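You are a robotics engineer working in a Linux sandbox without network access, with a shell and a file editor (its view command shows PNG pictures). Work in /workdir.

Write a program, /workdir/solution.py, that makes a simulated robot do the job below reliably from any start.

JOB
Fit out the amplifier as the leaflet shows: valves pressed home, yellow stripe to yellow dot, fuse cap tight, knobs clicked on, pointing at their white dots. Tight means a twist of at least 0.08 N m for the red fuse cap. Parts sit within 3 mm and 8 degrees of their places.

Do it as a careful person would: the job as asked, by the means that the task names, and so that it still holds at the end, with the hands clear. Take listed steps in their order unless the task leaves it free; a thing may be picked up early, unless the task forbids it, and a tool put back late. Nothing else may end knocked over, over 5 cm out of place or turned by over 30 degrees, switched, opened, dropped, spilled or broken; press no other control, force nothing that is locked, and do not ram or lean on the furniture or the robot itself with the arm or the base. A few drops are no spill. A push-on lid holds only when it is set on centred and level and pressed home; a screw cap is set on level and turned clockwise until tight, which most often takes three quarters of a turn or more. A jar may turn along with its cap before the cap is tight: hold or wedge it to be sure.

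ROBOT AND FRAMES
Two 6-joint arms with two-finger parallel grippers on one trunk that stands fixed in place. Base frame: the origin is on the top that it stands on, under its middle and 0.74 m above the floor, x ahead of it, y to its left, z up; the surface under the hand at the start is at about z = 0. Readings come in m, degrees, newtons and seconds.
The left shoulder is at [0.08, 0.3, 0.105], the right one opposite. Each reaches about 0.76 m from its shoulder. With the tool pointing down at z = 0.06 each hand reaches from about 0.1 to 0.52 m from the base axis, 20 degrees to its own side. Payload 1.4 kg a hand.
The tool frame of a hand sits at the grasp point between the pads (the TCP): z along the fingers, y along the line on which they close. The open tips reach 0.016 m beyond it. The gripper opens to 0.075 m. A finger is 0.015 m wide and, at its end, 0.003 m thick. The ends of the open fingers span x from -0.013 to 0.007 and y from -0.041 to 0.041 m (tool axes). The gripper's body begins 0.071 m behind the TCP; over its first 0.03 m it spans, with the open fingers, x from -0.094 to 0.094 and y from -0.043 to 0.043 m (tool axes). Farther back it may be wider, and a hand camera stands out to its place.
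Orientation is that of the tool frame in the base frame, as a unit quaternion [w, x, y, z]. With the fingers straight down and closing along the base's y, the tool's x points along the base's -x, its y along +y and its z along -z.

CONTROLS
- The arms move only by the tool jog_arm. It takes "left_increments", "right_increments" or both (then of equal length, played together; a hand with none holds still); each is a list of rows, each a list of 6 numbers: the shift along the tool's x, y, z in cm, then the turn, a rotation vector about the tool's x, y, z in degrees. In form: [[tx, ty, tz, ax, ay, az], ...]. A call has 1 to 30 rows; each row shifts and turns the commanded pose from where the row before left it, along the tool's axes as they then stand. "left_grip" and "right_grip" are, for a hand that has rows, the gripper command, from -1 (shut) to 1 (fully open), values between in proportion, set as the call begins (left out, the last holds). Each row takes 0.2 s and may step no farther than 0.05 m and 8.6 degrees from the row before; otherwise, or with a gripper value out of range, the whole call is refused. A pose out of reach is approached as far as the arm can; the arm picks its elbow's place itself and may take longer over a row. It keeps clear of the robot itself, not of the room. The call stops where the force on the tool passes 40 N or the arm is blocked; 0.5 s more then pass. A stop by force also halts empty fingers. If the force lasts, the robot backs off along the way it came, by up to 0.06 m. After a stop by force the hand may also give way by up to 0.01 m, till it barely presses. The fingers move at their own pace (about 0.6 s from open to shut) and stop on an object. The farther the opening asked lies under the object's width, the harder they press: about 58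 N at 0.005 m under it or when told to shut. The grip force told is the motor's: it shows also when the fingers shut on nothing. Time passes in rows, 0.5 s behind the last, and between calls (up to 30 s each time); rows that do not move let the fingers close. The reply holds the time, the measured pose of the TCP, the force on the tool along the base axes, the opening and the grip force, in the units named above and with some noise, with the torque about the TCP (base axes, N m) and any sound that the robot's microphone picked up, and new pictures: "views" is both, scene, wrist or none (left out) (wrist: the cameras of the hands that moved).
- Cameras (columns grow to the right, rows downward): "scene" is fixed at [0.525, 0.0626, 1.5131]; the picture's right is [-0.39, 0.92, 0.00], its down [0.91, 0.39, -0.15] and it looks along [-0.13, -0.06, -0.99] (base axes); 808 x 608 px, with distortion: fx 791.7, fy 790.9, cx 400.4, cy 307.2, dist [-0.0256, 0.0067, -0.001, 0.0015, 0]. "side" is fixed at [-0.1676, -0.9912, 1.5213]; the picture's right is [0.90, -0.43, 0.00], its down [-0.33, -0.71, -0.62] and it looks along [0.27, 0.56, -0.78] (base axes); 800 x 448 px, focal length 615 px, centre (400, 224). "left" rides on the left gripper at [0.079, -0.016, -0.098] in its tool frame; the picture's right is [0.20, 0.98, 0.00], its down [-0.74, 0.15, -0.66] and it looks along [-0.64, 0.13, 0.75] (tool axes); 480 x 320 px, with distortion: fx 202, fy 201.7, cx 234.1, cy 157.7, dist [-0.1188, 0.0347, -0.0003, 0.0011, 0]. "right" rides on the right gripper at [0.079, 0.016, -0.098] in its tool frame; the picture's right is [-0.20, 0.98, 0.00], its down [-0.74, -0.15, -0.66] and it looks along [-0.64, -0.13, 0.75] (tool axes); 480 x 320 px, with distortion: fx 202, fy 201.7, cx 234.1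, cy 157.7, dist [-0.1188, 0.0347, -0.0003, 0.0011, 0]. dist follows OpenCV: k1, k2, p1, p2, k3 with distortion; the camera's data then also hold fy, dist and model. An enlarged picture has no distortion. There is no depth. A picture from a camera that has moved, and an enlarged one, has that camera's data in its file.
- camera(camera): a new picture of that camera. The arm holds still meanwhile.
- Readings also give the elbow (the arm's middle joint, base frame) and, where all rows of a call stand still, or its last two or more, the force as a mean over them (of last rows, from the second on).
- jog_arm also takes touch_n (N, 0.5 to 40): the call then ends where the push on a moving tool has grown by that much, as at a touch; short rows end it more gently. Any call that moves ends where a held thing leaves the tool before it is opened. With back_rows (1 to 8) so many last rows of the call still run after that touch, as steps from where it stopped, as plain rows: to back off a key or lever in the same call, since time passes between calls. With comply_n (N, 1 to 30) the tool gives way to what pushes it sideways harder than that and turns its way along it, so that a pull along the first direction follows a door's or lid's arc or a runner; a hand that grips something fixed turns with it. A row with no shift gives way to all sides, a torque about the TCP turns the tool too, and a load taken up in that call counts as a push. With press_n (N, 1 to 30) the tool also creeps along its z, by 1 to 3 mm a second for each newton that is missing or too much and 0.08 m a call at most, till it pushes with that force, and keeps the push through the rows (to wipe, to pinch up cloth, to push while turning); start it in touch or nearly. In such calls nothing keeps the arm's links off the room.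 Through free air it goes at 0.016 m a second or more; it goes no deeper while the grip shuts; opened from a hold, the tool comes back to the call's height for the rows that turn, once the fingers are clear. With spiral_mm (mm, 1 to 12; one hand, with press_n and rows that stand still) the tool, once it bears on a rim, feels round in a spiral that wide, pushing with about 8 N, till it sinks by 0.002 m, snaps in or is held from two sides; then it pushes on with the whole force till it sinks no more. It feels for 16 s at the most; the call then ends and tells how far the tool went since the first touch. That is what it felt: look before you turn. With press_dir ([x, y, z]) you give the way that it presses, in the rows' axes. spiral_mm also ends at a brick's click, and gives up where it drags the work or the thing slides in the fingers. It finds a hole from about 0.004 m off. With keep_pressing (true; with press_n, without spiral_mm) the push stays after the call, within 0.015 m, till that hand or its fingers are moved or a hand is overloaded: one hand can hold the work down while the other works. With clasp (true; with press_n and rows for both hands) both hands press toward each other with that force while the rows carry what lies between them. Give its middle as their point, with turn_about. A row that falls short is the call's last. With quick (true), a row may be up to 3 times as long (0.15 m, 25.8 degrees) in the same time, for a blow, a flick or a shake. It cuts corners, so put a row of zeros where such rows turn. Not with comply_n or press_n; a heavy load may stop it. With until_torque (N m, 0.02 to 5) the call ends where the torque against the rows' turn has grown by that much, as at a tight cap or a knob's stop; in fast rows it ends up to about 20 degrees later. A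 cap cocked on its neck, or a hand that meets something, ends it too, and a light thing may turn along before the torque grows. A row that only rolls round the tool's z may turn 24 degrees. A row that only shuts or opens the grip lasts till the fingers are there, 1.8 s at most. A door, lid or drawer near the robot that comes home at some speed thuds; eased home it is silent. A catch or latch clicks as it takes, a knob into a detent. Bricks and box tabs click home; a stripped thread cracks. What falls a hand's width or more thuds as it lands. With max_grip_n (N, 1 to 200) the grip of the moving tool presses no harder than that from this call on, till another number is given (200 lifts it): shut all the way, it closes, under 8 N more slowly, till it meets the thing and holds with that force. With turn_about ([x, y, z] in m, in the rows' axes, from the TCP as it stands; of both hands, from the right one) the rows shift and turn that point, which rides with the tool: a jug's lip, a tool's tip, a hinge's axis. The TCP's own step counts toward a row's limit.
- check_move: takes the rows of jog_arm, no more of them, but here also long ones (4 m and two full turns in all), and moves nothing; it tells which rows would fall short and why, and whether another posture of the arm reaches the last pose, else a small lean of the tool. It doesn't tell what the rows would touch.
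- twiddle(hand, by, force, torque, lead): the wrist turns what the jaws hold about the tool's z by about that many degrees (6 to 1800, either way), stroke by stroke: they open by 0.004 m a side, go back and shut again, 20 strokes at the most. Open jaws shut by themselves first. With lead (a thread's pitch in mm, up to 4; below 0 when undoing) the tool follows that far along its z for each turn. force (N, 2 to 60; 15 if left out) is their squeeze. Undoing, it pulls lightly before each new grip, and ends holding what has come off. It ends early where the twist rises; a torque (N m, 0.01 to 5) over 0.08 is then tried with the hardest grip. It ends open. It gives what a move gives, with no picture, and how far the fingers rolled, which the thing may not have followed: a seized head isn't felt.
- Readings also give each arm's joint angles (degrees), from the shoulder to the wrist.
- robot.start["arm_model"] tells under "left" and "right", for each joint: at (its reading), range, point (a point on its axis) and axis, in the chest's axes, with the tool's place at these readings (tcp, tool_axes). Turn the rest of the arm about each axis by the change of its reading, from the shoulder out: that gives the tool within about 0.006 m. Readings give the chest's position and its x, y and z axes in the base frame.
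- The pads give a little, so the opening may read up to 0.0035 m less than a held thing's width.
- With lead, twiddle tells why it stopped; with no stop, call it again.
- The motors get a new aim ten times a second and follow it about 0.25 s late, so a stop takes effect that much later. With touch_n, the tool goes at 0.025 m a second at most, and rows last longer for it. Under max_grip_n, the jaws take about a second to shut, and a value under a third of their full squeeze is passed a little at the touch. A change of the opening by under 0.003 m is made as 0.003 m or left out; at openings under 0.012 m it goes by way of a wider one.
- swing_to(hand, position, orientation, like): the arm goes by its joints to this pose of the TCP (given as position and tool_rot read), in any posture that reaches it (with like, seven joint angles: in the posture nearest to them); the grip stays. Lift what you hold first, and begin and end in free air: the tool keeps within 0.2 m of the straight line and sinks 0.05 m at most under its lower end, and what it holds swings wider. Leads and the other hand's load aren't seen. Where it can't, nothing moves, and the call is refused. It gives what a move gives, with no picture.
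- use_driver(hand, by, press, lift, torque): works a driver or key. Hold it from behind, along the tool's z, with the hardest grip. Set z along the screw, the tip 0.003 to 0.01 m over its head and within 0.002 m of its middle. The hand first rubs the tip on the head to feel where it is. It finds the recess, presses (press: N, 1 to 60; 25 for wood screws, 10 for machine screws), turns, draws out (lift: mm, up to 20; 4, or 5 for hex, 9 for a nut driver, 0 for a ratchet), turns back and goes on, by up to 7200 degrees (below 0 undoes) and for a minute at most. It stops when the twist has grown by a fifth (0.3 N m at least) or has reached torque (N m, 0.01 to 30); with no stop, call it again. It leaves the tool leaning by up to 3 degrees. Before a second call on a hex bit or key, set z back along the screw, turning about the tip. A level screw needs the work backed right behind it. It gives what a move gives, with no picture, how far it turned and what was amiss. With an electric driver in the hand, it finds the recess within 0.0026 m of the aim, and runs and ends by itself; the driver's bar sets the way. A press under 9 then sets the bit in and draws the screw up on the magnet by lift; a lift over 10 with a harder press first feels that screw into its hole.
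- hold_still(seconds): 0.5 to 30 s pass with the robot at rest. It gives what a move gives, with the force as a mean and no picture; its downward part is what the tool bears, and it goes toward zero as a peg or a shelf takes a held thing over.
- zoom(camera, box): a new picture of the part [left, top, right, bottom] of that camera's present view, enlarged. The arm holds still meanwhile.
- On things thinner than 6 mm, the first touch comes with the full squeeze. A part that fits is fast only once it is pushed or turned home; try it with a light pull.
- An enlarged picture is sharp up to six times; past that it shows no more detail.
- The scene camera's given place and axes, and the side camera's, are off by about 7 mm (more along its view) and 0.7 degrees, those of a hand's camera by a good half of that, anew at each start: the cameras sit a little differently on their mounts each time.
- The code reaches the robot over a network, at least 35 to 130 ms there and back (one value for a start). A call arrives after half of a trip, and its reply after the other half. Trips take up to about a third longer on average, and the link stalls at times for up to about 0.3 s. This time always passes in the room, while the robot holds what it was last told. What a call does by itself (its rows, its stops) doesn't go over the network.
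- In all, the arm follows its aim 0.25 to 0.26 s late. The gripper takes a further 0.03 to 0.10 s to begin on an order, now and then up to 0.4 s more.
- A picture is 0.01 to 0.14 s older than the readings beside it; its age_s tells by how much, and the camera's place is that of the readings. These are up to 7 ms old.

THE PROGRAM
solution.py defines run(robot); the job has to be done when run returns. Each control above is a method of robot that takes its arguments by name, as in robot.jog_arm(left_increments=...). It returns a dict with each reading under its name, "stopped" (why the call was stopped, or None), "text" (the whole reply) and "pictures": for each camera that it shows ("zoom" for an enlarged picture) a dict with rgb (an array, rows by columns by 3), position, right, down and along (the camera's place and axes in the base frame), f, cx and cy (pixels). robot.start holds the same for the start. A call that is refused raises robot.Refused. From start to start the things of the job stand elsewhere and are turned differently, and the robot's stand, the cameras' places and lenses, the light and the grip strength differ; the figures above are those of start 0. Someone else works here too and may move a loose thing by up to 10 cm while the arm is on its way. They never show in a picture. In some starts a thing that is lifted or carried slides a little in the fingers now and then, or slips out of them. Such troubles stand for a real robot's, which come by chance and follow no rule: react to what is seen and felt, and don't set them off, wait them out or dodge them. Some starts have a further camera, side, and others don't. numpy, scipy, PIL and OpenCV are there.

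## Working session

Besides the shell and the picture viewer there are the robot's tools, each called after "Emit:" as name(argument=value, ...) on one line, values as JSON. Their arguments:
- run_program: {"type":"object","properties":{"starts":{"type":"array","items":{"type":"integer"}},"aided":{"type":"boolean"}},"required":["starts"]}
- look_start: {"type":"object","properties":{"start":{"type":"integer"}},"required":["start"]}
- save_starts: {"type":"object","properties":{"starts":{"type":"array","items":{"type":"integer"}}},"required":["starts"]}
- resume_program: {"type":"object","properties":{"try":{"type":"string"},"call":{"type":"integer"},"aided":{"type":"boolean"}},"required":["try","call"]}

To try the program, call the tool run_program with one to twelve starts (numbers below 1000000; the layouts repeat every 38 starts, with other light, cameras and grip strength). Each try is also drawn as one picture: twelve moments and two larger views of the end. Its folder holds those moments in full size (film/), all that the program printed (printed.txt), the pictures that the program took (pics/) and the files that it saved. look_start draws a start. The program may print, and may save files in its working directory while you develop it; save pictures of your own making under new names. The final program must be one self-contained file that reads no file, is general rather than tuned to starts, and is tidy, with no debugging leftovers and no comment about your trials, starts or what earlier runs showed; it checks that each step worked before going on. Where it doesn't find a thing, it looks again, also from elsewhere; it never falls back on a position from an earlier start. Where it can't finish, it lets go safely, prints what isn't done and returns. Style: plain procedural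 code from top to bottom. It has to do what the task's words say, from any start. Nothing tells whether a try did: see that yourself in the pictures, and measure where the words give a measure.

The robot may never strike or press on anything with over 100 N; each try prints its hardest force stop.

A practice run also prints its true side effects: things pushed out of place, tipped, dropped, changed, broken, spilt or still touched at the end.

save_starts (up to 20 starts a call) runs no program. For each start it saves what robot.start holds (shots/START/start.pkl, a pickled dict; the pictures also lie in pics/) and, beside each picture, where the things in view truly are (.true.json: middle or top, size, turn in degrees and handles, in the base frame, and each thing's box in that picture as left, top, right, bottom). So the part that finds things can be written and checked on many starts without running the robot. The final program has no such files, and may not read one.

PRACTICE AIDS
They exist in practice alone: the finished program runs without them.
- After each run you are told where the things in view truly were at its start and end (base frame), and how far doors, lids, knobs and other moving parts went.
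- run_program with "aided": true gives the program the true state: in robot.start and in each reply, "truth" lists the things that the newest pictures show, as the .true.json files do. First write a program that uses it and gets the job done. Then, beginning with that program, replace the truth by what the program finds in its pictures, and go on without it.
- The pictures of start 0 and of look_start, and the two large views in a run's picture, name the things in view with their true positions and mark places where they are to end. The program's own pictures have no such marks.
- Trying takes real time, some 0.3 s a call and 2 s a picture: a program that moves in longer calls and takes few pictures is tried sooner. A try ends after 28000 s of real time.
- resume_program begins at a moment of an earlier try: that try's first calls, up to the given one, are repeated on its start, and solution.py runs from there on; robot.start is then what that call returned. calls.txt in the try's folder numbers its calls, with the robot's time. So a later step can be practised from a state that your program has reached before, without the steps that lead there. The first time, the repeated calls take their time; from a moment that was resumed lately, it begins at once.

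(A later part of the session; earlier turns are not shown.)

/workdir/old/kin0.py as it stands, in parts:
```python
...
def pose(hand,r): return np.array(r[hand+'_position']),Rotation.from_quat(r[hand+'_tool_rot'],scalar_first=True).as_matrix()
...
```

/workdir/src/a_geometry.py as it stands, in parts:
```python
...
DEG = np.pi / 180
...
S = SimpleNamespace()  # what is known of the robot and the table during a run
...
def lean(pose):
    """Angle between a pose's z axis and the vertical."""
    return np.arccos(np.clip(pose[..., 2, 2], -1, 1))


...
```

```bash
cd /workdir; cat src/h_survey.py src/y_setup.py src/z_run.py dev/harness.py dev/full.py
```

```text
# ---------------------------------------------------------------- taking stock

PARTS = [kind for kind in STOCK if kind not in HOLES]
BELIEF = dict.fromkeys(PARTS, 0.36) | {"can": 0.45}  # the least score of a part that is truly there


def close_look(hand, item):
    return look(hand, around(corners(item), 8 * MM))


def forget(item):
    S.things, S.last_seen = [other for other in S.things if other is not item], item.pose[:3, 3]


def refute(item):
    """Forget a thing that was never there, and do not find it there again."""
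    S.things = [other for other in S.things if other is not item]
    S.ghosts.append(item)


def lookouts(target, distances, flattest):
    """A hand, the nearer if it can, and safe joint readings from which its camera sees a point."""
    for count, farther, enough in ((6000, 0.0, 20), (30000, 0.08, 20), (30000, 0.16, 1)):
        for hand in nearer_first(target):
            balls, things = load_balls(hand), S.things + arm_things(OTHER[hand], parked(OTHER[hand]))
            choices = viewpoints(hand, target, (distances[0], distances[1] + farther), flattest, count, 20 * DEG)
            choices = choices[lowest(hand, choices, balls) > HEADROOM][:300]
            choices = choices[clearance(hand, choices, balls, things) > 0.03]
            if len(choices) >= enough:
                park(OTHER[hand])
                return hand, choices
    return None, None


def inspect(item, height=0.0):
    """Look at a part from side after side till its kind, pose and mark are known; forget it if it is not there.

    Returns how well the pictures agree with it.  A doubt of its `height` may be given.
    """
    hand, choices = lookouts(middle(item), (0.2, 0.32), (65 if item.kind in VALVES else 45) * DEG)
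    item.checked = True
    if not hand:
        return 0.0
    band = carry(item.pose, rings(SOLIDS[item.kind][0][2] / MM + 2, [11 if item.kind in VALVES else 17], 24))
    rays = unit(hand_camera(hand, choices)[:, None, :3, 3] - band)
    steps = band[:, None] + rays[:, :, None] * np.geomspace(3 * MM, 0.12, 12)[:, None]
    shown = np.maximum((rays * unit(band - band.mean(0))).sum(-1), 0) ** 0.5
    shown *= gap(steps, 0.0, solid_things(item), 0.0, 0.0) > -MM
    seen, views, tipped = np.zeros(len(band)), [], lean(item.pose) > 10 * DEG
    while len(views) < 4:
        weights = np.r_[1 + 20 * (item.mark == "rough"), np.ones(len(band) - 1)]  # the stripe should be at the first
        best = (np.maximum(shown - seen, 0) @ weights - 0.7 * length(choices - S.arm[hand].aim)).argmax()
        seen = np.maximum(seen, shown[best])
        travel(hand, choices[best])
        views.append(look(hand, around(corners(item), 0.02)))
        kinds = VALVES if item.kind in VALVES and not tipped and not item.home else [item.kind]
        trials = [thing(kind, item.pose, stands_for=item) for kind in kinds]
        scores = [refit(trial, views, 2 * MM, height + slack(item) * (len(views) > 1)) for trial in trials]
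        item.kind, item.pose = kinds[np.argmax(scores)], trials[np.argmax(scores)].pose
        score = max(scores) if max(scores) > 0.6 else settle(item, views, 2.5 * MM, height + slack(item))
        before = item.pose
        found = item.kind in MARKED and any([measure_spin(item, view) for view in views])
        steps = -round(heading(inverse(before) @ item.pose) / (15 * DEG))
        shown, seen = np.roll(shown, steps, 1), np.roll(seen, steps)
        to_see = shown[:, 0].max() > 0.6 > seen[0] if item.mark == "rough" else (shown - seen).max() > 0.5
        if len(views) > (tipped or score < 0.5) and (item.kind not in MARKED or item.mark == "exact" or not to_see
                                                     or score < BELIEF[item.kind]):
            break
    if not found and (item.mark == "unseen" or seen[0] > 0.6):
        hidden = ndimage.gaussian_filter1d(seen, 3, mode="wrap").argmin()
        item.pose, item.mark = item.pose @ turn(2, hidden * 15 * DEG), "unseen"
    log('inspect', item.kind, len(views), [round(v, 2) for v in scores], round(score, 2), item.mark, getattr(item, 'profile', 0), versus(item, views[-1]))  # dev
    keep_views('insp', views if score < 0.45 or 0.2 < lean(item.pose) < 1.2 else [], item)  # dev
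    if score < BELIEF[item.kind]:
        refute(item)
    return score


def scan(views):
    """Add the missing things that these views show."""
    first = not hasattr(S, 'scanned'); S.scanned = True  # dev
    find(views, HOLES, 0.4)
    find(views, PARTS, 0.5)
    if any(map(missing, VALVES)):
        find_in_holes(views)
    find(views, PARTS, 0.38, steep=True)
    keep_views('scan', views if first or views[0].camera != 'scene' else [])  # dev
    log('scan', views[0].camera, ' '.join('%s%d' % (item.kind[:2], 100 * getattr(item, 'score', 0)) for item in S.things if item.kind in PARTS and not item.checked), 'missing', [kind for kind in STOCK if missing(kind)])  # dev


def inspect_new():
    for item in sorted((item for item in S.things if item.kind in PARTS and not item.checked), key=lambda item: -item.pose[1, 3]):
        inspect(item)


def overview(swing=125):
    """Take stock with the scene camera, the arms out of the way, and look closely at what is new; returns the view."""
    for hand in SIDE:
        park(hand, swing)
    views = [look("scene")]
    for hand in filter(lambda hand: S.arm[hand].held, SIDE):
        S.arm[hand].held.pose = held_pose(hand)
    for item in solid_things(*(arm.held for arm in S.arm.values())):
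        if item.kind in STOCK and not item.home and in_sight(views[0], corners(item), solid_things(item)).mean() > 0.5:
            trial = thing(item.kind, item.pose, stands_for=item)
            score = refit(trial, [closer(views, item)], 1.5 * MM)
            if score < 0.3 or length(middle(trial) - middle(item)) > 6 * MM:
                log('gone', item.kind, round(score, 2), length(middle(trial) - middle(item)) * 1000, versus(item))  # dev
                forget(item)
    scan(views)
    if swing == 125:
        map_clutter(views[0])
    inspect_new()
    return views[0]


def survey(kinds=tuple(STOCK)):
    """Take stock; while things of these kinds are missing, look again from elsewhere."""
    view = overview()
    if any(map(missing, kinds)):
        overview(50)
    spots = lattice(np.arange(0.08, 0.66, 0.18), np.arange(-0.6, 0.65, 0.2), [0.02])
    hidden = np.array([1 - in_sight(view, spot + rings(60, [0]), solid_things() + fixed_things()).mean() for spot in spots])
    for spot in [S.last_seen * [1, 1, 0.5], *spots[np.argsort(length(spots - S.last_seen) - 0.4 * hidden)]]:
        hand, choices = lookouts(spot, (0.3, 0.4), 45 * DEG) if any(map(missing, kinds)) else (None, None)
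        if hand:
            travel(hand, choices[length(choices - S.arm[hand].aim).argmin()])
            scan([look(hand)])
            inspect_new()
    S.ghosts = S.ghosts if not any(map(missing, kinds)) else []
    map_clutter(view)


# ---------------------------------------------------------------- the job

PATIENCE = 7  # setbacks with one part before giving up


def set_up(robot):
    S.robot, S.things, S.shunned, S.ghosts, S.random = robot, [], [], [], np.random.default_rng(0)
    S.lens, S.clicked, S.tight = robot.start["pictures"], False, False
    S.scene_pose = stated_pose(S.lens["scene"])
    S.arm = {hand: SimpleNamespace(errors=USUAL_ERRORS.copy(), sightings=[], held=None, asked=0.075, refuge=None,
                                   mount=inverse(read_pose(robot.start, hand))
                                   @ stated_pose(robot.start["pictures"][hand])) for hand in SIDE}
    take_in(robot.start)
    for arm in S.arm.values():
        arm.aim = arm.joints


def rise(hand):
    """Lift the hand from among the parts at the start and swing it out of the way."""
    aim = S.arm[hand].aim
    pose, swing = link_frames(hand, aim)[6], turn(2, aim[0])
    aims = []
    for share in np.linspace(0.2, 1, 5):
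        raised = swing @ turn(1, -35 * DEG * share) @ inverse(swing) @ pose
        raised[:3, 3] = pose[:3, 3] + 0.13 * share * UP
        aims.append(nominal_joints(hand, raised)[0])
    send(hand, aims + [np.r_[aim[0], parked(hand)[1:]], parked(hand), parked(hand)])


def find_chassis():
    """Fix the frame: find the chassis and the leaflet, and locate the scene camera against the chassis."""
    for swing in (125, 90, 60):
        view = look("scene")
        rough, _ = socket_pattern(view, shift([0.4, 0, 0]), 0.4, np.arange(0, 360, 2) * DEG)
        close = look("scene", corners(thing("chassis", rough)))
        pose = chassis_from(close, rough, 0.03)
        located = pose is not None and locate_camera(close, pose, (0.01, 0.7 * DEG))
        if located:
            S.chassis, S.scene_pose, view.pose = thing("chassis", pose), located[0], located[0]
            S.things, S.last_seen = [S.chassis, thing("leaflet", find_leaflet(view))], pose[:3, 3]
            return
        for hand in SIDE:
            park(hand, swing - 30)
    raise Setback("the amplifier is not to be seen")


def draw_back(hand):
    """Get a hand clear after a setback, and see whether it still holds its part."""
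    arm = S.arm[hand]
    if arm.held:
        send(hand, [arm.aim] * 4)
        if not holds(hand, arm.route.width - 3 * MM):
            log('LOST', arm.held.kind)  # dev
            forget(arm.held)
            arm.held = None
    if arm.refuge is not None and length((tool(hand) - arm.refuge)[:3, 3]) > 6 * MM:
        refuge, arm.refuge = arm.refuge, None
        glide(hand, refuge)


def loose(kind):
    return [item for item in S.things if item.kind == kind and not item.home]


def next_route(kind, seat):
    """A way to the seat for one of the loose parts of a kind, standing ones first."""
    inspect_new()
    if not loose(kind):
        survey([kind])
    for item in sorted(loose(kind), key=lambda item: lean(item.pose)):
        route = plan(item, seat)
        if route:
            log('=== leg', kind, route.hand, 'cost %.1f' % route.cost, 'at', middle(item) * 100, 'lean', round(lean(item.pose) / DEG), item.mark, 'tilt', round(180 - lean(route.grip) / DEG), 'h', round(carry(route.grip, 7 * MM * UP)[2] * 1000), 'open', round(route.opening * 1000), 't', round(S.reply['t']))  # dev
            return route
    raise Setback(f"no {NAMES[kind]} can be reached")


def fitted(kind, seat):
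    return next((item for item in S.things
                 if item.home and item.kind == kind and length((item.pose - seat)[:2, 3]) < 5 * MM), None)


def fit_part(kind, seat):
    """Bring one part of a kind to a seat, with new grips where needed and a new look round after each setback."""
    trouble, setbacks = None, 0
    for _ in range(24):
        try:
            if trouble:
                for hand in SIDE:
                    draw_back(hand)
                survey([kind])
                trouble = None
            checkpoint('leg')  # dev
            holding = [arm.route for arm in S.arm.values() if arm.held]
            if holding:
                put_down(holding[0])
            elif not fitted(kind, seat):
                pick_up(next_route(kind, seat))
            elif kind == "cap" and not S.tight:
                screw_on(fitted(kind, seat))
            else:
                return
        except Setback as error:
            log('SETBACK', str(error)[:150])  # dev
            trouble, setbacks = error, setbacks + 1
            if setbacks > PATIENCE:
                raise
    raise Setback(f"no grip takes the {NAMES[kind]} to its seat")


def prepare():
    for hand in SIDE:
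        rise(hand)
    find_chassis()
    for hand in SIDE:
        calibrate(hand)
        park(hand)
    checkpoint('cal')  # dev
    survey()


def withdraw(hand):
    """Put down what a hand still holds, and park it."""
    arm = S.arm[hand]
    for _ in range(4):
        try:
            draw_back(hand)
            if arm.held:
                arm.route.tries = max(arm.route.tries, 2)
                put_down(arm.route)
            return park(hand)
        except Setback as trouble:
            print(trouble)


def run(robot):
    set_up(robot)
    steps = seats()
    try:
        prepare()
        while steps:
            kind, seat = steps[0]
            fit_part(kind, S.chassis.pose @ seat)
            steps.pop(0)
    except Setback as trouble:
        print(f"Stopped: {trouble}. Not fitted: {', '.join(NAMES[kind] for kind, _ in steps)}.")
    for hand in SIDE:
        withdraw(hand)


# ======== development harness (not in the final program)
import pickle, time, traceback, os, glob, re
np.set_printoptions(precision=1, suppress=True, linewidth=200)
LOG = open('log.txt', 'w')
def log(*a):
    print(re.sub(r'np\.float\d+|np\.', '', ' '.join(['[%d]' % getattr(S, 'calls', 0)] + [('%.2f' % x if isinstance(x, (float, np.floating)) else str(x)) for x in a])), file=LOG, flush=True)
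WALL = {}; LIMIT = 3000
class Counted:
    def __init__(self, robot):
        self.robot, self.start, self.Refused = robot, robot.start, robot.Refused
    def __getattr__(self, name):
        def call(**k):
            S.calls += 1
            if S.reply['t'] > LIMIT if hasattr(S, 'reply') else 0: raise RuntimeError('time limit')
            t0 = time.time(); r = getattr(self.robot, name)(**k)
            w = WALL.setdefault(name, [0, 0]); w[0] += 1; w[1] += time.time() - t0
            if r.get('truth'):
                S.truth = r['truth']
                for t in S.truth:
                    if 'chassis' in t['name']: S.true_chassis = t
            if r.get('stopped') or r.get('heard') not in (None, 'snap'): log('  !!', name, r.get('stopped'), r.get('heard'))
            return r
        return call
def checkpoint(name):
    pickle.dump({k: v for k, v in vars(S).items() if k != 'robot'}, open(f'ck_{S.calls}.pkl', 'wb'))
def restore(robot, path):
    vars(S).update(pickle.load(open('/workdir/' + path, 'rb')))
    S.robot = Counted(robot)
TRUE_NAME = {'tall':'tall v','fat':'fat v','short':'short v','can':'screen','knob':'knob','cap':'fuse cap','large block':'large','small block':'small','fuse':'cartr'}
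def snap(it, view):
    w = SimpleNamespace(**vars(view)); w.rgb = view.rgb.astype(np.uint8); w.colours = {}
    os.makedirs('v', exist_ok=True)
    pickle.dump((w, it.kind, it.pose, [(o.kind, o.pose) for o in solid_things(it) if length(o.pose[:3, 3] - it.pose[:3, 3]) > .008 or o.kind != it.kind], getattr(S, 'truth', None)), open('v/%d.pkl' % S.calls, 'wb'))
def versus(it, view=None):
    if view: snap(it, view)
    if not getattr(S, 'truth', None) or not hasattr(S, 'true_chassis'): return ''
    c = S.true_chassis; F = S.chassis.pose @ inverse(shift([*c['centre'][:2], 0]) @ turn(2, c['yaw'] * DEG))
    mine = carry(it.pose, [0, 0, (HEIGHT[it.kind] - .013 * (it.kind in VALVES)) / 2])
    T = [t for t in S.truth if TRUE_NAME[it.kind] in t['name']]
    if not T: return '| no truth'
    t = min(T, key=lambda t: length(carry(F, np.array(t['centre'])) - mine))
    s = '| err %s lean %.0f/%.0f' % ((mine - carry(F, np.array(t['centre']))) * 1000, lean(it.pose) / DEG, t['tilt'])
    if it.kind in MARKED and lean(it.pose) < .2: s += ' spin %.0f' % (wrap(heading(it.pose) - heading(F) - (t['yaw'] + (90 if it.kind == 'knob' else -90)) * DEG) / DEG)
    return s
def keep(name, o):
    pickle.dump(o, open(name + '.pkl', 'wb'))
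PATIENCE = 4
def work(kinds=PARTS):
    try:
        for kind, seat in seats():
            if kind in kinds:
                fit_part(kind, S.chassis.pose @ seat)
    except Setback as e: print('GAVE UP', e); log('GAVE UP', e)
    for hand in SIDE: withdraw(hand)
def begin(robot):
    S.calls = 0; set_up(Counted(robot)); S.truth = robot.start.get('truth')
    for t in S.truth or []:
        if 'chassis' in t['name']: S.true_chassis = t
def guarded(f):
    t0 = time.process_time()
    try: f()
    except Exception:
        log(traceback.format_exc()); print(traceback.format_exc()[-300:])
    checkpoint('end'); log('END t', S.reply['t'], 'cpu', time.process_time() - t0, 'rss', __import__('resource').getrusage(0).ru_maxrss >> 10, {k: (n, round(w)) for k, (n, w) in WALL.items()})
def keep_views(name, views, item=None):
    if views:
        keep('%s_%d' % (name, S.calls), ([SimpleNamespace(**(vars(v) | {'colours': {}})) for v in views], item, S.things, getattr(S, 'truth', None), getattr(S, 'true_chassis', None)))
def run(robot):
    begin(robot)
    guarded(lambda: (prepare(), work()))
```

```bash
cd /workdir; cat src/i_handling.py
```

```text
# ---------------------------------------------------------------- taking and leaving parts

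def held_pose(hand):
    return tool(hand) @ S.arm[hand].hold


def measure_hold(hand):
    """Look how the part sits in the fingers.

    The picture tells little of depth, so the part keeps the height at which it was gripped unless it has plainly slid.
    """
    arm, item = S.arm[hand], S.arm[hand].held
    if not holds(hand, arm.route.width - 3 * MM):
        raise Setback(f"the {NAMES[item.kind]} has slipped from the fingers")
    item.pose = held_pose(hand)
    view = look(hand, around(corners(item), 0.012))
    frame = tool_at(hand, view.joints)
    level, scale, others = frame @ turn(1, arm.upward), np.repeat([MM, DEG], 3), solid_things(item)
    firm = fit_outline(thing(item.kind, frame @ arm.gripped), [view], level, scale * (1.5, 0.7, 0.05, 1, 2, 1), others)
    pivots = (0,) if firm[1] > 0.55 else (0, -20, 20, -40, 40)
    slid = max((fit_outline(thing(item.kind, frame @ turn(1, pivot * DEG) @ arm.gripped), [view], level,
                            scale * (4, 0.7, 4, 1, 9, 1), others) for pivot in pivots), key=lambda fit: fit[1])
    moved = length(carry(slid[0], CORNERS[item.kind]) - carry(firm[0], CORNERS[item.kind])).max()  # dev
    has_slid = slid[1] > max(firm[1] / 0.65, 0.45)
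    item.pose = slid[0] if has_slid else firm[0]
    log('hold', round(firm[1], 2), round(slid[1], 2), 'apart %.1f' % (moved * 1000), 'SLID' * bool(has_slid), 'moved', (inverse(frame) @ item.pose - arm.gripped)[:3, 3] * 1000, to_vector(inverse(frame) @ item.pose @ inverse(arm.gripped))[3:] / DEG, 'w %.1f' % (arm.opening * 1000), versus(item, view))  # dev
    if item.kind in MARKED:
        measure_spin(item, view)
        log('  spin', item.mark, item.profile)  # dev
    arm.hold = inverse(frame) @ item.pose
    arm.gripped = arm.hold if has_slid else arm.gripped @ turn(2, heading(inverse(arm.gripped) @ arm.hold))


def holds(hand, width):
    """Whether the fingers stand as far apart as something of this width would keep them."""
    return S.arm[hand].opening > max(width - 7 * MM, 2 * MM)


def reach_for(hand, item, grip, opening):
    """Bring the open fingers round a part, after a last look at it."""
    park(OTHER[hand])
    if opening < S.arm[hand].asked:
        set_jaws(hand, opening)
    S.shunned.append(item.pose @ grip)  # till it has worked
    travel(hand, nearest_joints(hand, backed_off(hand, item.kind, item.pose, grip)))
    set_jaws(hand, opening)
    expected, view = middle(item), close_look(hand, item)
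    score = refit(item, [view], 1 * MM, slack(item))
    score = score if score > 0.55 else settle(item, [view], 1.5 * MM, slack(item))
    log('reach', item.kind, hand, round(score, 2), (middle(item) - expected) * 1000, versus(item, view))  # dev
    if score < 0.3 or length(middle(item) - expected) > 8 * MM:
        raise Setback(f"the {NAMES[item.kind]} is not where it was")
    ready, grasp = backed_off(hand, item.kind, item.pose, grip), item.pose @ grip
    for pose in [ready] + list(between(ready, grasp, 0.02)):
        glide(hand, pose)
        miss = steer(hand, pose, FINGERTIP / 2, 1 * MM)
        if miss > 3 * MM:
            raise Setback(f"something is in the fingers' way, {miss / MM:.0f} mm off")
    S.shunned.pop()


def shut(hand, kind, width):
    """Close the fingers on a part and check that they hold it."""
    arm, opening = S.arm[hand], S.arm[hand].asked
    set_jaws(hand, 0.0, SQUEEZE[kind])
    send(hand, [arm.aim] * 2)
    if not holds(hand, width) or arm.opening > width + 4 * MM:
        log('  shut at', arm.opening * 1000)  # dev
        S.shunned.append(tool(hand))
        set_jaws(hand, opening)
        raise Setback(f"the fingers did not close on the {NAMES[kind]}")


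def pick_up(route):
    hand, item, arm = route.hand, route.item, S.arm[route.hand]
    item.checked = False
    reach_for(hand, item, route.grip, route.opening)
    shut(hand, item.kind, route.width)
    if item.mark == "exact" and lean(item.pose) > 1:  # closing fingers may roll a lying valve
        item.mark = "rough"
    arm.held, arm.hold, item.checked = item, inverse(route.grip), True
    arm.hold[[0, 2], 3] = (inverse(tool(hand)) @ item.pose)[[0, 2], 3]
    arm.gripped, arm.upward = arm.hold, np.arctan2(*tool(hand)[2, [0, 2]])
    arm.refuge, arm.route = lifted(tool(hand), 0.022), route
    glide(hand, arm.refuge)
    measure_hold(hand)


def hover(hand, pose):
    """Bring the held part to a pose, and note how far the joints' aim has to lead them for that."""
    arm, target = S.arm[hand], pose @ inverse(S.arm[hand].hold)
    glide(hand, target)
    steer(hand, target, arm.hold[:3, 3])
    arm.bias = arm.aim - joints_for(hand, target)[0]


def aim_for(hand, pose, force=0.0):
    """The joint aim with which the held part, held up at a pose, presses down with a force."""
    arm = S.arm[hand]
    return bearing(hand, pose @ inverse(arm.hold), arm.hold[:3, 3], force) + arm.bias


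def offset(hand, pose):
    return (held_pose(hand) - pose)[:3, 3]


def light_force(hand):
    return 1.5 if S.arm[hand].held.kind == "can" else 4


def tap(hand, pose, depth, first=()):
    """Lower the held part lightly from just over a pose to some depth under it."""
    force = light_force(hand)
    steps = ((4 * MM, 0), (4 * MM, 0), (-depth / 2, 0), (-depth, force), (-depth, force))
    send(hand, [*first] + [aim_for(hand, lifted(pose, height), push) for height, push in steps], 0.12)


def feel_height(hand, goal, ledge):
    """Touch down beside the way in to learn how low the held part truly hangs.

    The picture of the hold leaves its depth in doubt, so most of an error lies along the line of sight.
    """
    arm = S.arm[hand]
    beside = shift(-(11 if arm.held.kind == "cap" else 8) * MM * S.chassis.pose[:3, 1]) @ lifted(goal, ledge)
    hover(hand, lifted(beside, 6 * MM))
    for lower in (0.0, 4 * MM):
        tap(hand, lifted(beside, -lower), 3 * MM)
        error = offset(hand, beside)[2] + 0.5 * MM
        log('  felt', offset(hand, beside) * 1000, S.reply[hand + '_force'])  # dev
        if error > -4 * MM - lower:
            break
    else:
        raise Setback(f"the {NAMES[arm.held.kind]} does not touch down")
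    ray = unit(held_pose(hand)[:3, 3] - camera_pose(hand)[:3, 3])
    change = -error * np.r_[ray[:2] * ray[2] / (ray[2] ** 2 + 0.3), 1]
    log('  change', change * 1000, round(ray[2], 2))  # dev
    send(hand, [aim_for(hand, lifted(beside, error + 5 * MM))], 0.12)
    arm.gripped = arm.hold = shift(change @ tool(hand)[:3, :3]) @ arm.hold
    arm.upward = np.arctan2(*tool(hand)[2, [0, 2]])


def seek(hand, goal, ledge, depth):
    """Tap round about, at the likeliest place first, till the held part sinks some depth past a ledge.

    Returns the goal, moved sideways to where the part went in.
    """
    hover(hand, lifted(goal, ledge + 4 * MM))
    places = lattice(*[np.arange(-7, 7.1, 0.5) * MM] * 2, [0])
    odds = (1 + (length(places) / (2.5 * MM)) ** 2) ** -2.5
    near = np.exp(-(length(places[:, None] - places) / (1.5 * MM)) ** 4)
    drift, aims = np.zeros(3), []
    for _ in range(20):
        target = places[(near @ odds).argmax()]
        tap(hand, shift(target - drift) @ lifted(goal, ledge), depth, aims)
        reached = offset(hand, goal) * [1, 1, 0]
        log('  tap', round(ledge * 1000), target[:2] * 1000, offset(hand, goal) * 1000, S.reply[hand + '_force'])  # dev
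        if ledge - depth <= offset(hand, goal)[2] < ledge - depth / 2:  # half way in, held back by friction
            sink(hand, shift(reached) @ goal, ledge - depth - MM, 2 * light_force(hand))
        if offset(hand, goal)[2] < ledge - depth:
            return shift(reached) @ goal
        drift += 0.4 * (reached - target)
        odds *= 1 - 0.8 * np.exp(-(length(places - reached) / (1.5 * MM)) ** 4)
        aims = [aim_for(hand, shift(reached) @ lifted(goal, ledge + 5 * MM))]
    send(hand, aims, 0.12)
    raise Setback(f"the {NAMES[S.arm[hand].held.kind]} does not go in")


def sink(hand, goal, height, force):
    """Press the held part lightly toward a height over its goal; returns the height that it gets to."""
    send(hand, [aim_for(hand, lifted(goal, height), force)] * 2, 0.12)
    log('  sink', round(height * 1000), force, offset(hand, goal) * 1000, S.reply[hand + '_force'], S.reply.get('heard', ''))  # dev
    return offset(hand, goal)[2]


def relax(hand):
    send(hand, [S.arm[hand].joints] * 2, 0.3)


def can_turn(hand, pose):
    """Whether the arm has room to turn the held part to this pose."""
    arm = S.arm[hand]
    joints, room = joints_for(hand, pose @ inverse(arm.hold))
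    return (room > DEG and abs(joints[4]) < 84 * DEG
            and clearance(hand, joints[None], finger_balls(arm.opening), obstacles(hand))[0] > 0)


def find_key(hand, goal):
    """Turn a valve to and fro till the key of its spigot drops into the slot; returns the goal as then turned."""
    for angle in (0, 8, -8, -16, 16, 24, -24, -32, 32):
        tried = goal @ turn(2, angle * DEG)
        if (not angle or can_turn(hand, tried)) and sink(hand, tried, 5 * MM, 9) < 6.8 * MM:
            return tried
    S.arm[hand].held.mark = "unseen"
    raise Setback("the valve's key does not find its slot")


def centre_key(hand, goal):
    """Turn a valve lightly within its key's play; if the slot stops it early, returns the goal in the slot's middle."""
    angles = [angle for angle in (11, -11, 18, -18, 25, -25) if can_turn(hand, goal @ turn(2, angle * DEG))]
    for angle in angles[:2] if angles[:2] == [11, -11] else angles:
        tried, way = goal @ turn(2, angle * DEG), np.sign(angle)
        sink(hand, tried, 5 * MM, 3)
        lag = way * heading(inverse(held_pose(hand)) @ tried)
        log('  key', angle, lag / DEG, S.reply[hand + '_torque'][2])  # dev
        if lag > 1.7 * DEG:
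            middle_of_slot = tried @ turn(2, -way * (lag + KEY_PLAY))
            return middle_of_slot if can_turn(hand, middle_of_slot) else goal
    return goal


def press_home(hand, goal):
    """Give a valve or a knob a firm push, harder if need be, till it snaps home."""
    free = sink(hand, goal, 5 * MM * (S.arm[hand].held.kind in VALVES), 9)
    for force in (20, 25, 30, 35):
        light, firm = (aim_for(hand, lifted(goal, offset(hand, goal)[2]), push) for push in (9, force))
        try:
            send(hand, [light, firm, firm, firm, light])
        except Setback as trouble:  # the robot may end a hard push by itself
            log('  stop', force, S.clicked)  # dev
        relax(hand)
        log('  relaxed', force, S.clicked, offset(hand, goal) * 1000, to_vector(inverse(goal) @ held_pose(hand))[3:] / DEG)  # dev
        if S.clicked or offset(hand, goal)[2] < free - 3 * MM:
            return
    raise Setback(f"the {NAMES[S.arm[hand].held.kind]} does not snap home")


def let_go(hand, opening, pose):
    """Open the fingers and draw them off the part, which stays at a pose."""
    arm, item = S.arm[hand], S.arm[hand].held
    relax(hand)
    set_jaws(hand, opening)
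    arm.refuge = backed_off(hand, item.kind, held_pose(hand), inverse(arm.hold))
    arm.held, item.pose = None, pose
    glide(hand, arm.refuge)


def carry_over(hand, pose, height):
    """Take the held part to some height over a pose; returns whether it is then still held as was thought."""
    arm = S.arm[hand]
    log('put', arm.held.kind, pose[:3, 3] * 1000, 'lean', round(lean(pose) / DEG), 'tilt', round(180 - lean(arm.hold) / DEG))  # dev
    travel(hand, nearest_joints(hand, lifted(pose, height) @ inverse(arm.hold)))
    before = arm.hold
    measure_hold(hand)
    change = to_vector(arm.hold @ inverse(before))
    return length(change[:3]) < 5 * MM and length(change[3:]) < 6 * DEG


def set_aside(hand, pose, opening, regardless):
    """Leave the held part in a hole of a block or on the table; if `regardless`, even where it stops short."""
    item, block = S.arm[hand].held, in_block(S.arm[hand].held.kind, pose)
    if block:
        trial, view = thing(block.kind, block.pose, stands_for=block), look(hand)
        score = refit(trial, [view], 1.5 * MM)
        log('  block', round(score, 2), round(colour_match(trial, [view]), 2), (trial.pose @ inverse(block.pose) @ pose - pose)[:3, 3] * 1000, versus(trial, view))  # dev
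        if score < 0.18 and colour_match(block, [view]) < 0.25:
            raise Setback(f"the {block.kind} is not where it was")
        if score > 0.4:
            pose, block.pose = trial.pose @ inverse(block.pose) @ pose, trial.pose
        pose = seek(hand, pose, 13.5 * MM, 6 * MM)
    else:
        hover(hand, lifted(pose, 5 * MM))
    if sink(hand, pose, 0.0, 2.5) > 8 * MM and not regardless:
        raise Setback(f"the {NAMES[item.kind]} does not go down")
    item.checked = lean(pose) < 1 and (item.kind not in VALVES or item.mark == "exact") and not regardless
    let_go(hand, opening, shift(offset(hand, pose) * [1, 1, 0]) @ pose)


def insert(hand, seat, opening):
    """Fit the held part into its seat, let go, and check that it is there."""
    item, goal = S.arm[hand].held, seat
    ledges, S.clicked = np.array(LEDGES[item.kind]) * MM, False
    if item.kind not in ("can", "fuse"):
        feel_height(hand, seat, ledges[0])
    if item.kind == "cap":  # it passes the fuse with room to spare
        hover(hand, lifted(seat, ledges[0] + 4 * MM))
        ledges = ledges[1:]
    for ledge in ledges:
        goal = seek(hand, goal, ledge, 3 * MM)
    if item.kind in VALVES:
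        goal = centre_key(hand, find_key(hand, goal))
    elif sink(hand, goal, 0.0, 3) > 4 * MM:
        raise Setback(f"the {NAMES[item.kind]} does not go down")
    if item.kind in MARKED:
        press_home(hand, goal)
    seat, item.home = lifted(seat, -4 * MM * (item.kind == "fuse")), True
    let_go(hand, opening, seat)
    view = close_look(hand, item)
    score = refit(item, [view], 0.7 * MM, 2 * MM)
    if item.kind == "knob":
        measure_spin(item, view)
    error = to_vector(inverse(seat) @ item.pose)
    log('seated', round(score, 2), error * np.repeat([1000, 1 / DEG], 3), item.kind == 'knob' and item.profile, versus(item, view))  # dev
    if score < 0.4 or abs(error[2]) > 3 * MM or abs(error[5]) > 5 * DEG:
        item.pose = seat
        score = inspect(item, 2 * MM)
        error = to_vector(inverse(seat) @ item.pose)
        log('  again', error * np.repeat([1000, 1 / DEG], 3))  # dev
    if score < 0.25 or abs(error[2]) > 4 * MM or (item.kind == "knob" and abs(error[5]) > 6 * DEG):
        item.home = item.checked = False
        raise Setback(f"the {NAMES[item.kind]} is not in its seat")
    item.pose = seat


def put_down(route):
    """Leave the held part in its seat if this grip allows, else where a better grip can be had."""
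    route.tries += 1
    pose, seated = choose_place(route)
    S.shunned.append(pose @ inverse(S.arm[route.hand].hold))
    if not carry_over(route.hand, pose, (LEDGES[route.item.kind][0] + 7 if seated else 20) * MM):
        log('  hold changed')  # dev
        route.tries -= 0.75  # the place is chosen anew
    elif seated:
        insert(route.hand, pose, route.width + 8 * MM)
    else:
        set_aside(route.hand, pose, route.width + 8 * MM, route.tries > 3)
    S.shunned.pop()


def stroke_for(cap):
    """The hand and the longest run of grips through which it can turn the cap clockwise."""
    grips, width, _ = grip_families("cap")[0]
    lowest_place, runs = lifted(cap.pose, HOLDER_TOP - 7 * MM - THREAD - cap.pose[2, 3]), []
    for hand in SIDE:
        costs = grip_costs(hand, cap, lowest_place, grips, THREAD, width + 9 * MM)
        for tilt in range(grips.shape[1]):
            for first in range(STEPS):
                azimuths = (first - np.arange(16)) % STEPS
                run = costs[azimuths, tilt]
                for count in range(3, np.isfinite(np.cumsum(run)).sum() + 1):
                    runs.append((np.log(count - 1.5) - 0.3 * run[:count].max() - grips[0, tilt, 2, 2] * 2, hand, grips[azimuths[:count], tilt]))
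    if not runs:
        raise Setback("there is no room to turn the fuse cap")
    return max(runs, key=lambda run: run[0])[1:]


def twist(hand, poses):
    """Turn the gripped cap through these tool poses; returns how far the hand lags and which torque it meets."""
    try:
        send(hand, [bearing(hand, pose, FINGERTIP / 2, 2) for pose in [*poses, poses[-1]]], 0.7)
    except Setback:
        return np.array([np.pi, 0.0])
    log('  lag', round(to_vector(tool(hand) @ inverse(poses[-1]))[5] / DEG, 2), S.reply[hand + '_torque'], S.reply[hand + '_grasp_force'])  # dev
    return np.array([to_vector(tool(hand) @ inverse(poses[-1]))[5], S.reply[hand + "_torque"][2]])


def screw_on(cap):
    """Turn the cap, stroke by stroke, till it has stood against the fingers' twist in three grips running."""
    hand, grips = stroke_for(cap)
    width, seat = GRIPS["cap"][0][2] * MM, S.chassis.pose @ shift(HOLDER - 7 * MM * UP)
    reach_for(hand, cap, grips[0], width + 9 * MM)
    log('stroke', hand, 10 * (len(grips) - 1), 'tilt', np.arccos(-grips[0, 2, 2]) / DEG)  # dev
    place, turned, stands, readings = cap.pose, 0, 0, [np.zeros(2)] * 3
    while stands < 3 and turned < 1800:
        poses = lifted(place, seat[2, 3] - place[2, 3] - min((turned + 60) / 360 * LEAD, THREAD)) @ grips
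        steer(hand, poses[0], FINGERTIP / 2, 1 * MM)
        shut(hand, "cap", width)
        for steps in np.array_split(np.arange(1, len(grips)), (len(grips) + 2) // 4):
            readings.append(twist(hand, poses[steps]))
            stands = (stands + 1) * (readings[-1] - np.percentile(readings, 35, 0) > [1 * DEG, 0.13]).any()
            turned += 10 * len(steps)
            if stands:
                break
        log('  turned', turned, stands)  # dev
        set_jaws(hand, width + 9 * MM)
        send(hand, joints_for(hand, poses[[*range(steps[-1], 0, -2), 0, 0]])[0], 0.8)
    glide(hand, backed_off(hand, "cap", place, grips[0]))
    cap.pose, view = lifted(place, seat[2, 3] - place[2, 3] - THREAD), close_look(hand, cap)
    score = refit(cap, [view], 0.7 * MM, 2 * MM)
    log('screwed', round(score, 2), (cap.pose - seat)[:3, 3] * 1000, versus(cap, view))  # dev
    if stands < 3 or cap.pose[2, 3] > seat[2, 3] - THREAD / 2:
        raise Setback("the fuse cap is not tight")
    S.tight = True
```

```bash
cd /workdir; ls runs | grep 040; ls runs/040_start51 runs/040_start51/pics | head -60; tail -5 runs/040_start51/log.txt; tail -5 runs/040_start51/calls.txt | cut -c1-250; cat runs/040_start51/printed.txt | tail -5; for d in runs/040_*; do echo $d; tail -1 $d/log.txt | cut -c1-100; done
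```

```text
040_start40
040_start42
040_start43
040_start47
040_start48
040_start51
040_start60
040_start67
040_start68
040_start69
040_start73
runs/040_start51:
calls.txt
ck_70.pkl
film
film.png
log.txt
pics
printed.txt
scan_92.pkl
solution.py
v

runs/040_start51/pics:
000_left.json
000_left.png
000_right.json
000_right.png
000_scene.json
000_scene.png
000_side.json
000_side.png
005_zoom.json
005_zoom.png
006_zoom.json
006_zoom.png
013_zoom.json
013_zoom.png
016_zoom.json
016_zoom.png
018_zoom.json
018_zoom.png
020_zoom.json
020_zoom.png
023_zoom.json
023_zoom.png
026_zoom.json
026_zoom.png
028_zoom.json
028_zoom.png
030_zoom.json
030_zoom.png
033_zoom.json
033_zoom.png
035_zoom.json
035_zoom.png
037_zoom.json
037_zoom.png
041_zoom.json
041_zoom.png
043_zoom.json
043_zoom.png
045_zoom.json
045_zoom.png
052_zoom.json
052_zoom.png
055_zoom.json
055_zoom.png
057_zoom.json
057_zoom.png
060_zoom.json
[111] inspect fat 2 [(0.45)] 0.45 exact ((0.85), (0.43), -13) | err [-3.5 -0.8  0.9] lean 98/98
[115]   resync left [-0.2  0.6 -0.8  0.3 -0.1 -0.1] [-0.   0.3 -0.1 -0.1 -0.  -0.2]
[116] inspect knob 1 [(0.58)] 0.58 exact ((1.06), (0.46), -53) | err [-0.8  0.8 -0. ] lean 0/0 spin 1
[120] inspect can 1 [(0.64)] 0.64 unseen 0 | err [ 3.2 -2.7 -0.5] lean 0/0
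[122] inspect knob 1 [(0.67)] 0.67 exact ((1.03), (0.47), 27) | err [ 1.3  0.7 -0. ] lean 0/0 spin 0
120 201.1 s zoom
121 203.3 s jog_arm
122 203.4 s zoom
123 205.6 s jog_arm
124 205.7 s zoom
runs/040_start40
[165] END t 291.90 cpu 40.14 rss 601 {'jog_arm': (75, 128), 'zoom': (88, 66), 'swing_to': (2, 1)}
runs/040_start42
[144] END t 266.40 cpu 40.43 rss 567 {'jog_arm': (68, 112), 'zoom': (72, 54), 'swing_to': (4, 2)}
runs/040_start43
[170] END t 213.10 cpu 36.76 rss 789 {'jog_arm': (57, 89), 'zoom': (112, 85), 'swing_to': (1, 0)}
runs/040_start47
[166] END t 307.10 cpu 47.40 rss 558 {'jog_arm': (78, 130), 'zoom': (81, 64), 'swing_to': (7, 4)}
runs/040_start48
[157] END t 275.50 cpu 41.63 rss 591 {'jog_arm': (70, 119), 'zoom': (83, 62), 'swing_to': (4, 2)}
runs/040_start51
[122] inspect knob 1 [(0.67)] 0.67 exact ((1.03), (0.47), 27) | err [ 1.3  0.7 -0. ] lean 0/0 spin 0
runs/040_start60
[208] END t 361.80 cpu 77.19 rss 625 {'jog_arm': (87, 142), 'zoom': (119, 100), 'swing_to': (2, 1)}
runs/040_start67
[180] END t 344.50 cpu 80.32 rss 536 {'jog_arm': (80, 134), 'zoom': (91, 77), 'swing_to': (9, 4)}
runs/040_start68
[143] END t 260.50 cpu 49.33 rss 503 {'jog_arm': (67, 108), 'zoom': (74, 58), 'swing_to': (2, 1)}
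runs/040_start69
[146] END t 257.00 cpu 51.98 rss 606 {'jog_arm': (65, 109), 'zoom': (79, 64), 'swing_to': (2, 1)}
runs/040_start73
[213] END t 309.40 cpu 46.65 rss 695 {'jog_arm': (79, 131), 'zoom': (120, 91), 'swing_to': (14, 7)}
```

```bash
cd /workdir; cat tools/lib.py tools/build.sh tools/brief.sh tools/ed.py tools/res.sh dev/prep.py; cat tools/surv.py
```

```text
# offline access to the program's modules
import glob,pickle,sys,os,time
for f in sorted(glob.glob('/workdir/src/[a-z]_*.py')): exec(compile(open(f).read(),f,'exec'))
np.set_printoptions(precision=2,suppress=True,linewidth=170)
def fake(start): set_up(SimpleNamespace(start=start))
def drawn(view,items,others=(),size=None,crop=None):
    im=view.rgb.astype(np.uint8);K=2;im=cv2.resize(im,None,fx=K,fy=K,interpolation=cv2.INTER_CUBIC)
    for it in items:
        P=edge_profiles(view,it,2*MM,others)[0]
        for u in (project(view,P) if len(P) else []): cv2.circle(im,tuple(np.rint((u+.5)*K-.5).astype(int)),1,(0,255,0),-1)
    if crop is not None:
        u=project(view,middle(items[0]));w=int(crop*view.f/length(middle(items[0])-view.pose[:3,3])*K);im=cv2.getRectSubPix(im,(w,w),tuple(map(float,u*K)))
    return im if size is None else cv2.resize(im,size,interpolation=cv2.INTER_AREA)
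def sheet(ims,cols,name='view/a.png'):
    ims=list(ims)+[ims[0]*0]*(-len(ims)%cols);cv2.imwrite('/workdir/'+name,np.vstack([np.hstack(ims[k:k+cols]) for k in range(0,len(ims),cols)])[...,::-1])
def log(*a): print(*a)
def versus(it,view=None): return ''
def checkpoint(n): pass
def keep_views(*a): pass
#!/bin/sh
# build.sh [dev script]: concatenate the modules (plus harness and a dev main) into solution.py; without one, drop the "# dev" lines
cd /workdir
if [ -n "$1" ]; then cat src/[a-z]_*.py dev/harness.py dev/$1.py > solution.py; else cat src/[a-z]_*.py | grep -v '# dev$' > solution.py; fi
python3 -m py_compile solution.py && wc -l solution.py
#!/bin/sh
# brief.sh <run folder> [from] [to]: one line per leg, plus anything unusual
python3 - "$@" <<'PY'
import sys,re
a=int(sys.argv[2]) if len(sys.argv)>2 else 0;b=int(sys.argv[3]) if len(sys.argv)>3 else 1e9
out=[];n=0;taps=0;last=None
for l in open(f'/workdir/runs/{sys.argv[1]}/log.txt'):
    m=re.match(r'\[(\d+)\] (.*)',l)
    if not m:
        if not l.startswith(' ') and l.strip(): out.append('\n'+l.strip()[:150])
        continue
    n=int(m[1]);t=re.sub(r' +',' ',re.sub(r'[()]','',m[2])).strip().replace('[ ','[').replace(' ]',']');w=t.split()
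    if not a<=n<=b: continue
    if w[0]=='tap': taps+=1;continue
    if taps: out.append(f' T{taps}');taps=0
    if w[0]=='===': out.append(f'\n{n} {w[2]} {w[3][0]} c{w[5]} '+re.sub(r'.*lean (\d+) (\w)\w+ tilt (\d+) h (\S+) open \d+ t (\d+)',r'L\1\2 g\3/\4 t\5',t))
    elif w[0]=='reach': out.append(f' r{w[3][1:]}')
    elif w[0]=='hold': out.append(f' h{w[1][1:]}'+(f'/{w[2][1:]}SLID' if 'SLID' in t else ''))
    elif w[0]=='put': out.append(' >'+re.sub(r'.* (\S+)\] lean (\d+) tilt (\d+)',r'z\1 L\2 g\3',t).replace('. ',' ').replace(' L0',''))
    elif w[0]=='felt': out.append(' f'+re.search(r'(\S+)\]',t)[1])
    elif w[0]=='sink': out.append(f' s{w[2]}'*(float(w[2])>=9)+'!'*('snap' in t))
    elif w[0]=='seated': out.append(f' OK{w[1][1:]} dz'+re.search(r'\[\S+ \S+ (\S+)',t)[1]+(' sp'+re.search(r'\[.*? (\S+)\]',t)[1] if 'spin' in t else ''))
    elif w[0]=='inspect': out.append(f' i:{w[1][:2]}{w[2]}'+re.search(r'\] \d?(\.\d+)',t)[1]+re.search(r'(exact|rough|unseen)',t)[1][0])
    elif w[0]=='scan':
        s=' scan:'+w[1][0]+'-'+','.join(re.findall(r"'(\w\w)",t))
        if not out or out[-1]!=s and not(w[1]!='scene' and out[-1].startswith(' scan:') and out[-1][8:]==s[8:]): out.append(s)
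    elif w[0]=='turned': out.append(f' {w[1]}' if w[2]!='0' else '')
    elif w[0]=='block': out.append(f' b{w[1][1:]}')
    elif w[0] in('spin','relaxed','change','resync','lag'): pass
    else: out.append(f'\n   {n} {t[:130]}')
print(''.join(out))
PY
import glob
def sub(old,new):
    hits=[f for f in glob.glob('/workdir/src/[a-z]_*.py') if old in open(f).read()]
    assert len(hits)==1 and open(hits[0]).read().count(old)==1,(hits,old[:80])
    s=open(hits[0]).read();open(hits[0],'w').write(s.replace(old,new))
def redef(name,new):
    import re
    for f in glob.glob('/workdir/src/[a-z]_*.py'):
        s=open(f).read();m=re.search(r'^def %s\(.*?(?=^\S|\Z)'%name,s,re.S|re.M) if ('def %s('%name) in s else None
        if m:
            m=re.compile(r'^def %s\(.*?\n(?=\n\n\S|\Z)'%name,re.S|re.M).search(s)
            open(f,'w').write(s[:m.start()]+(new.strip('\n')+'\n' if new else '')+s[m.end()+(0 if new else 2):]);return
    raise KeyError(name)
#!/bin/sh
# res.sh <run folder> <call> [code]: build a program that goes on from that checkpoint
cd /workdir
cat > dev/_res.py <<EOT
def run(robot):
    restore(robot, 'runs/$1/ck_$2.pkl'); S.truth = robot.start.get('truth') or S.truth
    guarded(lambda: (${3:-work()}))
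EOT
tools/build.sh _res
LIMIT = 900
def run(robot):
    begin(robot)
    def go():
        prepare()
        checkpoint('surveyed')
        for hand in SIDE: park(hand)
        v = look('scene'); T = S.robot.jog_arm(left_increments=[[0] * 6], views='scene').get('truth'); keep_views('final', [v])
        c = S.true_chassis; F = S.chassis.pose @ inverse(shift([*c['centre'][:2], 0]) @ turn(2, c['yaw'] * DEG))
        for t in T:
            if t['name'].endswith('valve') and 10 < t['tilt'] < 60:
                p = carry(F, np.array(t['centre'])); S.things.append(thing('can', shift(p - .03 * UP))); views = []
                for k in range(7):
                    hand, choices = lookouts(p, (0.2, 0.32) if k < 4 else (.3, .4), (65 if k < 4 else 45) * DEG)
                    travel(hand, choices[0]); views.append(look(hand, around(p, .07) if k < 4 else None))
                S.things.pop(); keep_views('leaner', views, (t, p))
    guarded(go)
# load a survey made after calibration (dev/surv2.py); the truth is moved into the program's frame
def survey_data(i):
    d=glob.glob(f'/workdir/runs/024_start{i}/views.pkl')[-1][:-9]
    vars(S).update(pickle.load(open(d+'ck_cal.pkl','rb')));V,t1,t0=pickle.load(open(d+'views.pkl','rb'))
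    T=[];S.ghosts=[];S.shunned=[];S.clicked=False
    for t in t0+t1:
        if not any(t['name']==u['name'] and length(np.subtract(t['centre'],u['centre']))<.01 for u in T):T.append(dict(t))
    c=[t for t in T if 'chassis' in t['name']][0];F=S.chassis.pose@inverse(shift([*c['centre'][:2],0])@turn(2,c['yaw']*DEG))
    for t in T:t['centre']=carry(F,np.array(t['centre']));t['yaw']+=heading(F)/DEG
    for v in V:v.rgb=v.rgb.astype(np.uint8);v.colours={};v.robot=robot_balls(v)
    return T,V
NAME={'tall':'tall v','fat':'fat v','short':'short v','can':'screen','knob':'knob','cap':'fuse cap','large block':'large','small block':'small','fuse':'cartr'}
def centre(it): return carry(it.pose,[0,0,(HEIGHT[it.kind]-.013*(it.kind in VALVES))/2])

def run_survey(run):
    """scene views of the first survey of a full run"""
    import json,re
    d=f'/workdir/runs/{run}/';c=min(int(re.findall(r'\d+',f)[-1]) for f in glob.glob(d+'ck_*.pkl'))
    vars(S).update(pickle.load(open(d+f'ck_{c}.pkl','rb')));V=[]
    for f in sorted(glob.glob(d+'pics/*_zoom.json'),key=lambda f:int(re.findall(r'\d+',f)[-1]))[8:]:
        P=json.load(open(f));scene=np.allclose(P['position'],S.lens['scene']['position'],atol=1e-3)
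        if V and not scene: break
        if scene and (V or abs(P['f']-S.lens['scene']['f'])<30): P['rgb']=cv2.imread(f[:-4]+'png')[...,::-1];V.append(as_view('scene',P))
    return V
def offline_closer(views,item):
    ok=[v for v in views[1:] if (np.abs(project(v,around(corners(item),8*MM))/v.size-.5)<.5).all()]
    return ok[0] if ok else max(views[1:],key=lambda v:-np.abs(project(v,middle(item))/v.size-.5).max())
```

```bash
cd /workdir; export OMP_NUM_THREADS=1 OPENBLAS_NUM_THREADS=1; cat runs/040_start51/log.txt | cut -c1-160; ls runs/040_start51/pics | tail -6; cat > /tmp/t51.py <<'E'
exec(open('tools/lib.py').read())
import json,resource
d='runs/040_start51/'
vars(S).update(pickle.load(open(d+'ck_70.pkl','rb')))
V,_,S.things,T,C=pickle.load(open(d+'scan_92.pkl','rb'))
for it in sorted(S.things,key=lambda i:-i.pose[1,3]): print(it.kind,it.pose[:3,3],round(lean(it.pose)/DEG),getattr(it,'score',0))
print(resource.getrusage(0).ru_maxrss>>10)
E
python3 /tmp/t51.py
```

```text
[8]   resync left [ 0.2 -1.2  2.  -0.8 -0.1  0.4] [ 0.1 -0.7  0.4 -0.4 -0.2  0.3]
[31]   resync left [ 0.   0.7 -1.2  0.8 -0.2 -0.2] [ 0.   0.1  0.1 -0.   0.  -0.1]
[47]   resync right [ 0.3 -0.3  0.3 -0.8  0.2  1. ] [ 0.1 -0.3  0.3 -0.3  0.2  0.5]
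[92] scan scene ca62 kn76 ca58 kn71 ta70 fu70 kn70 ta67 sh67 fa63 ta62 ca56 ta76 missing ['short']
[96] inspect tall 2 [(0.5)] 0.50 unseen ((0.39), (0.11), 97) | err [-1.2  1.7  0.4] lean 92/92
[100] inspect tall 2 [(0.56)] 0.56 exact ((1.0), (0.68), -15) | err [-1.4  0.6  1.7] lean 91/92
[104] inspect tall 2 [(0.57)] 0.57 exact ((0.21), (0.29), 29) | err [-1.3  2.5  0.8] lean 92/92
[107] inspect tall 1 [(0.62), (0.32), (0.33)] 0.62 exact ((1.0), (0.34), 91) | err [-2.8 -1.2 -0. ] lean 0/0 spin 2
[111] inspect fat 2 [(0.45)] 0.45 exact ((0.85), (0.43), -13) | err [-3.5 -0.8  0.9] lean 98/98
[115]   resync left [-0.2  0.6 -0.8  0.3 -0.1 -0.1] [-0.   0.3 -0.1 -0.1 -0.  -0.2]
[116] inspect knob 1 [(0.58)] 0.58 exact ((1.06), (0.46), -53) | err [-0.8  0.8 -0. ] lean 0/0 spin 1
[120] inspect can 1 [(0.64)] 0.64 unseen 0 | err [ 3.2 -2.7 -0.5] lean 0/0
[122] inspect knob 1 [(0.67)] 0.67 exact ((1.03), (0.47), 27) | err [ 1.3  0.7 -0. ] lean 0/0 spin 0
146_zoom.json
146_zoom.png
148_zoom.json
148_zoom.png
150_zoom.json
150_zoom.png
tall [0.4  0.06 0.01] 89 0.7062388284034019
tall [0.21 0.02 0.02] 94 0.6799273952335904
tall [0.46 0.01 0.02] 93 0.629409482024632
large block [ 0.37 -0.09 -0.  ] 0 0.7374856153426992
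tall [ 0.37 -0.12  0.02] 0 0.763867030687757
fat [ 0.55 -0.14  0.03] 97 0.6371426915160644
chassis [ 0.36 -0.34  0.  ] 0 0
knob [ 0.11 -0.41 -0.  ] 0 0.7002684084798998
can [ 0.13 -0.5   0.  ] 0 0.620474012076054
knob [ 0.29 -0.57 -0.  ] 0 0.7612308542083612
knob [ 0.12 -0.59  0.  ] 0 0.7171779467370235
leaflet [ 0.51 -0.6   0.  ] 60 0
short [ 0.41 -0.6   0.02] 101 0.6768482604078596
small block [ 0.44 -0.6  -0.  ] 0 0.7486194385291765
cap [ 0.2  -0.63  0.  ] 0 0.5674977740130479
fuse [ 0.44 -0.64  0.  ] 0 0.7005375749437164
can [ 0.35 -0.68  0.  ] 0 0.5806725181063854
130
```

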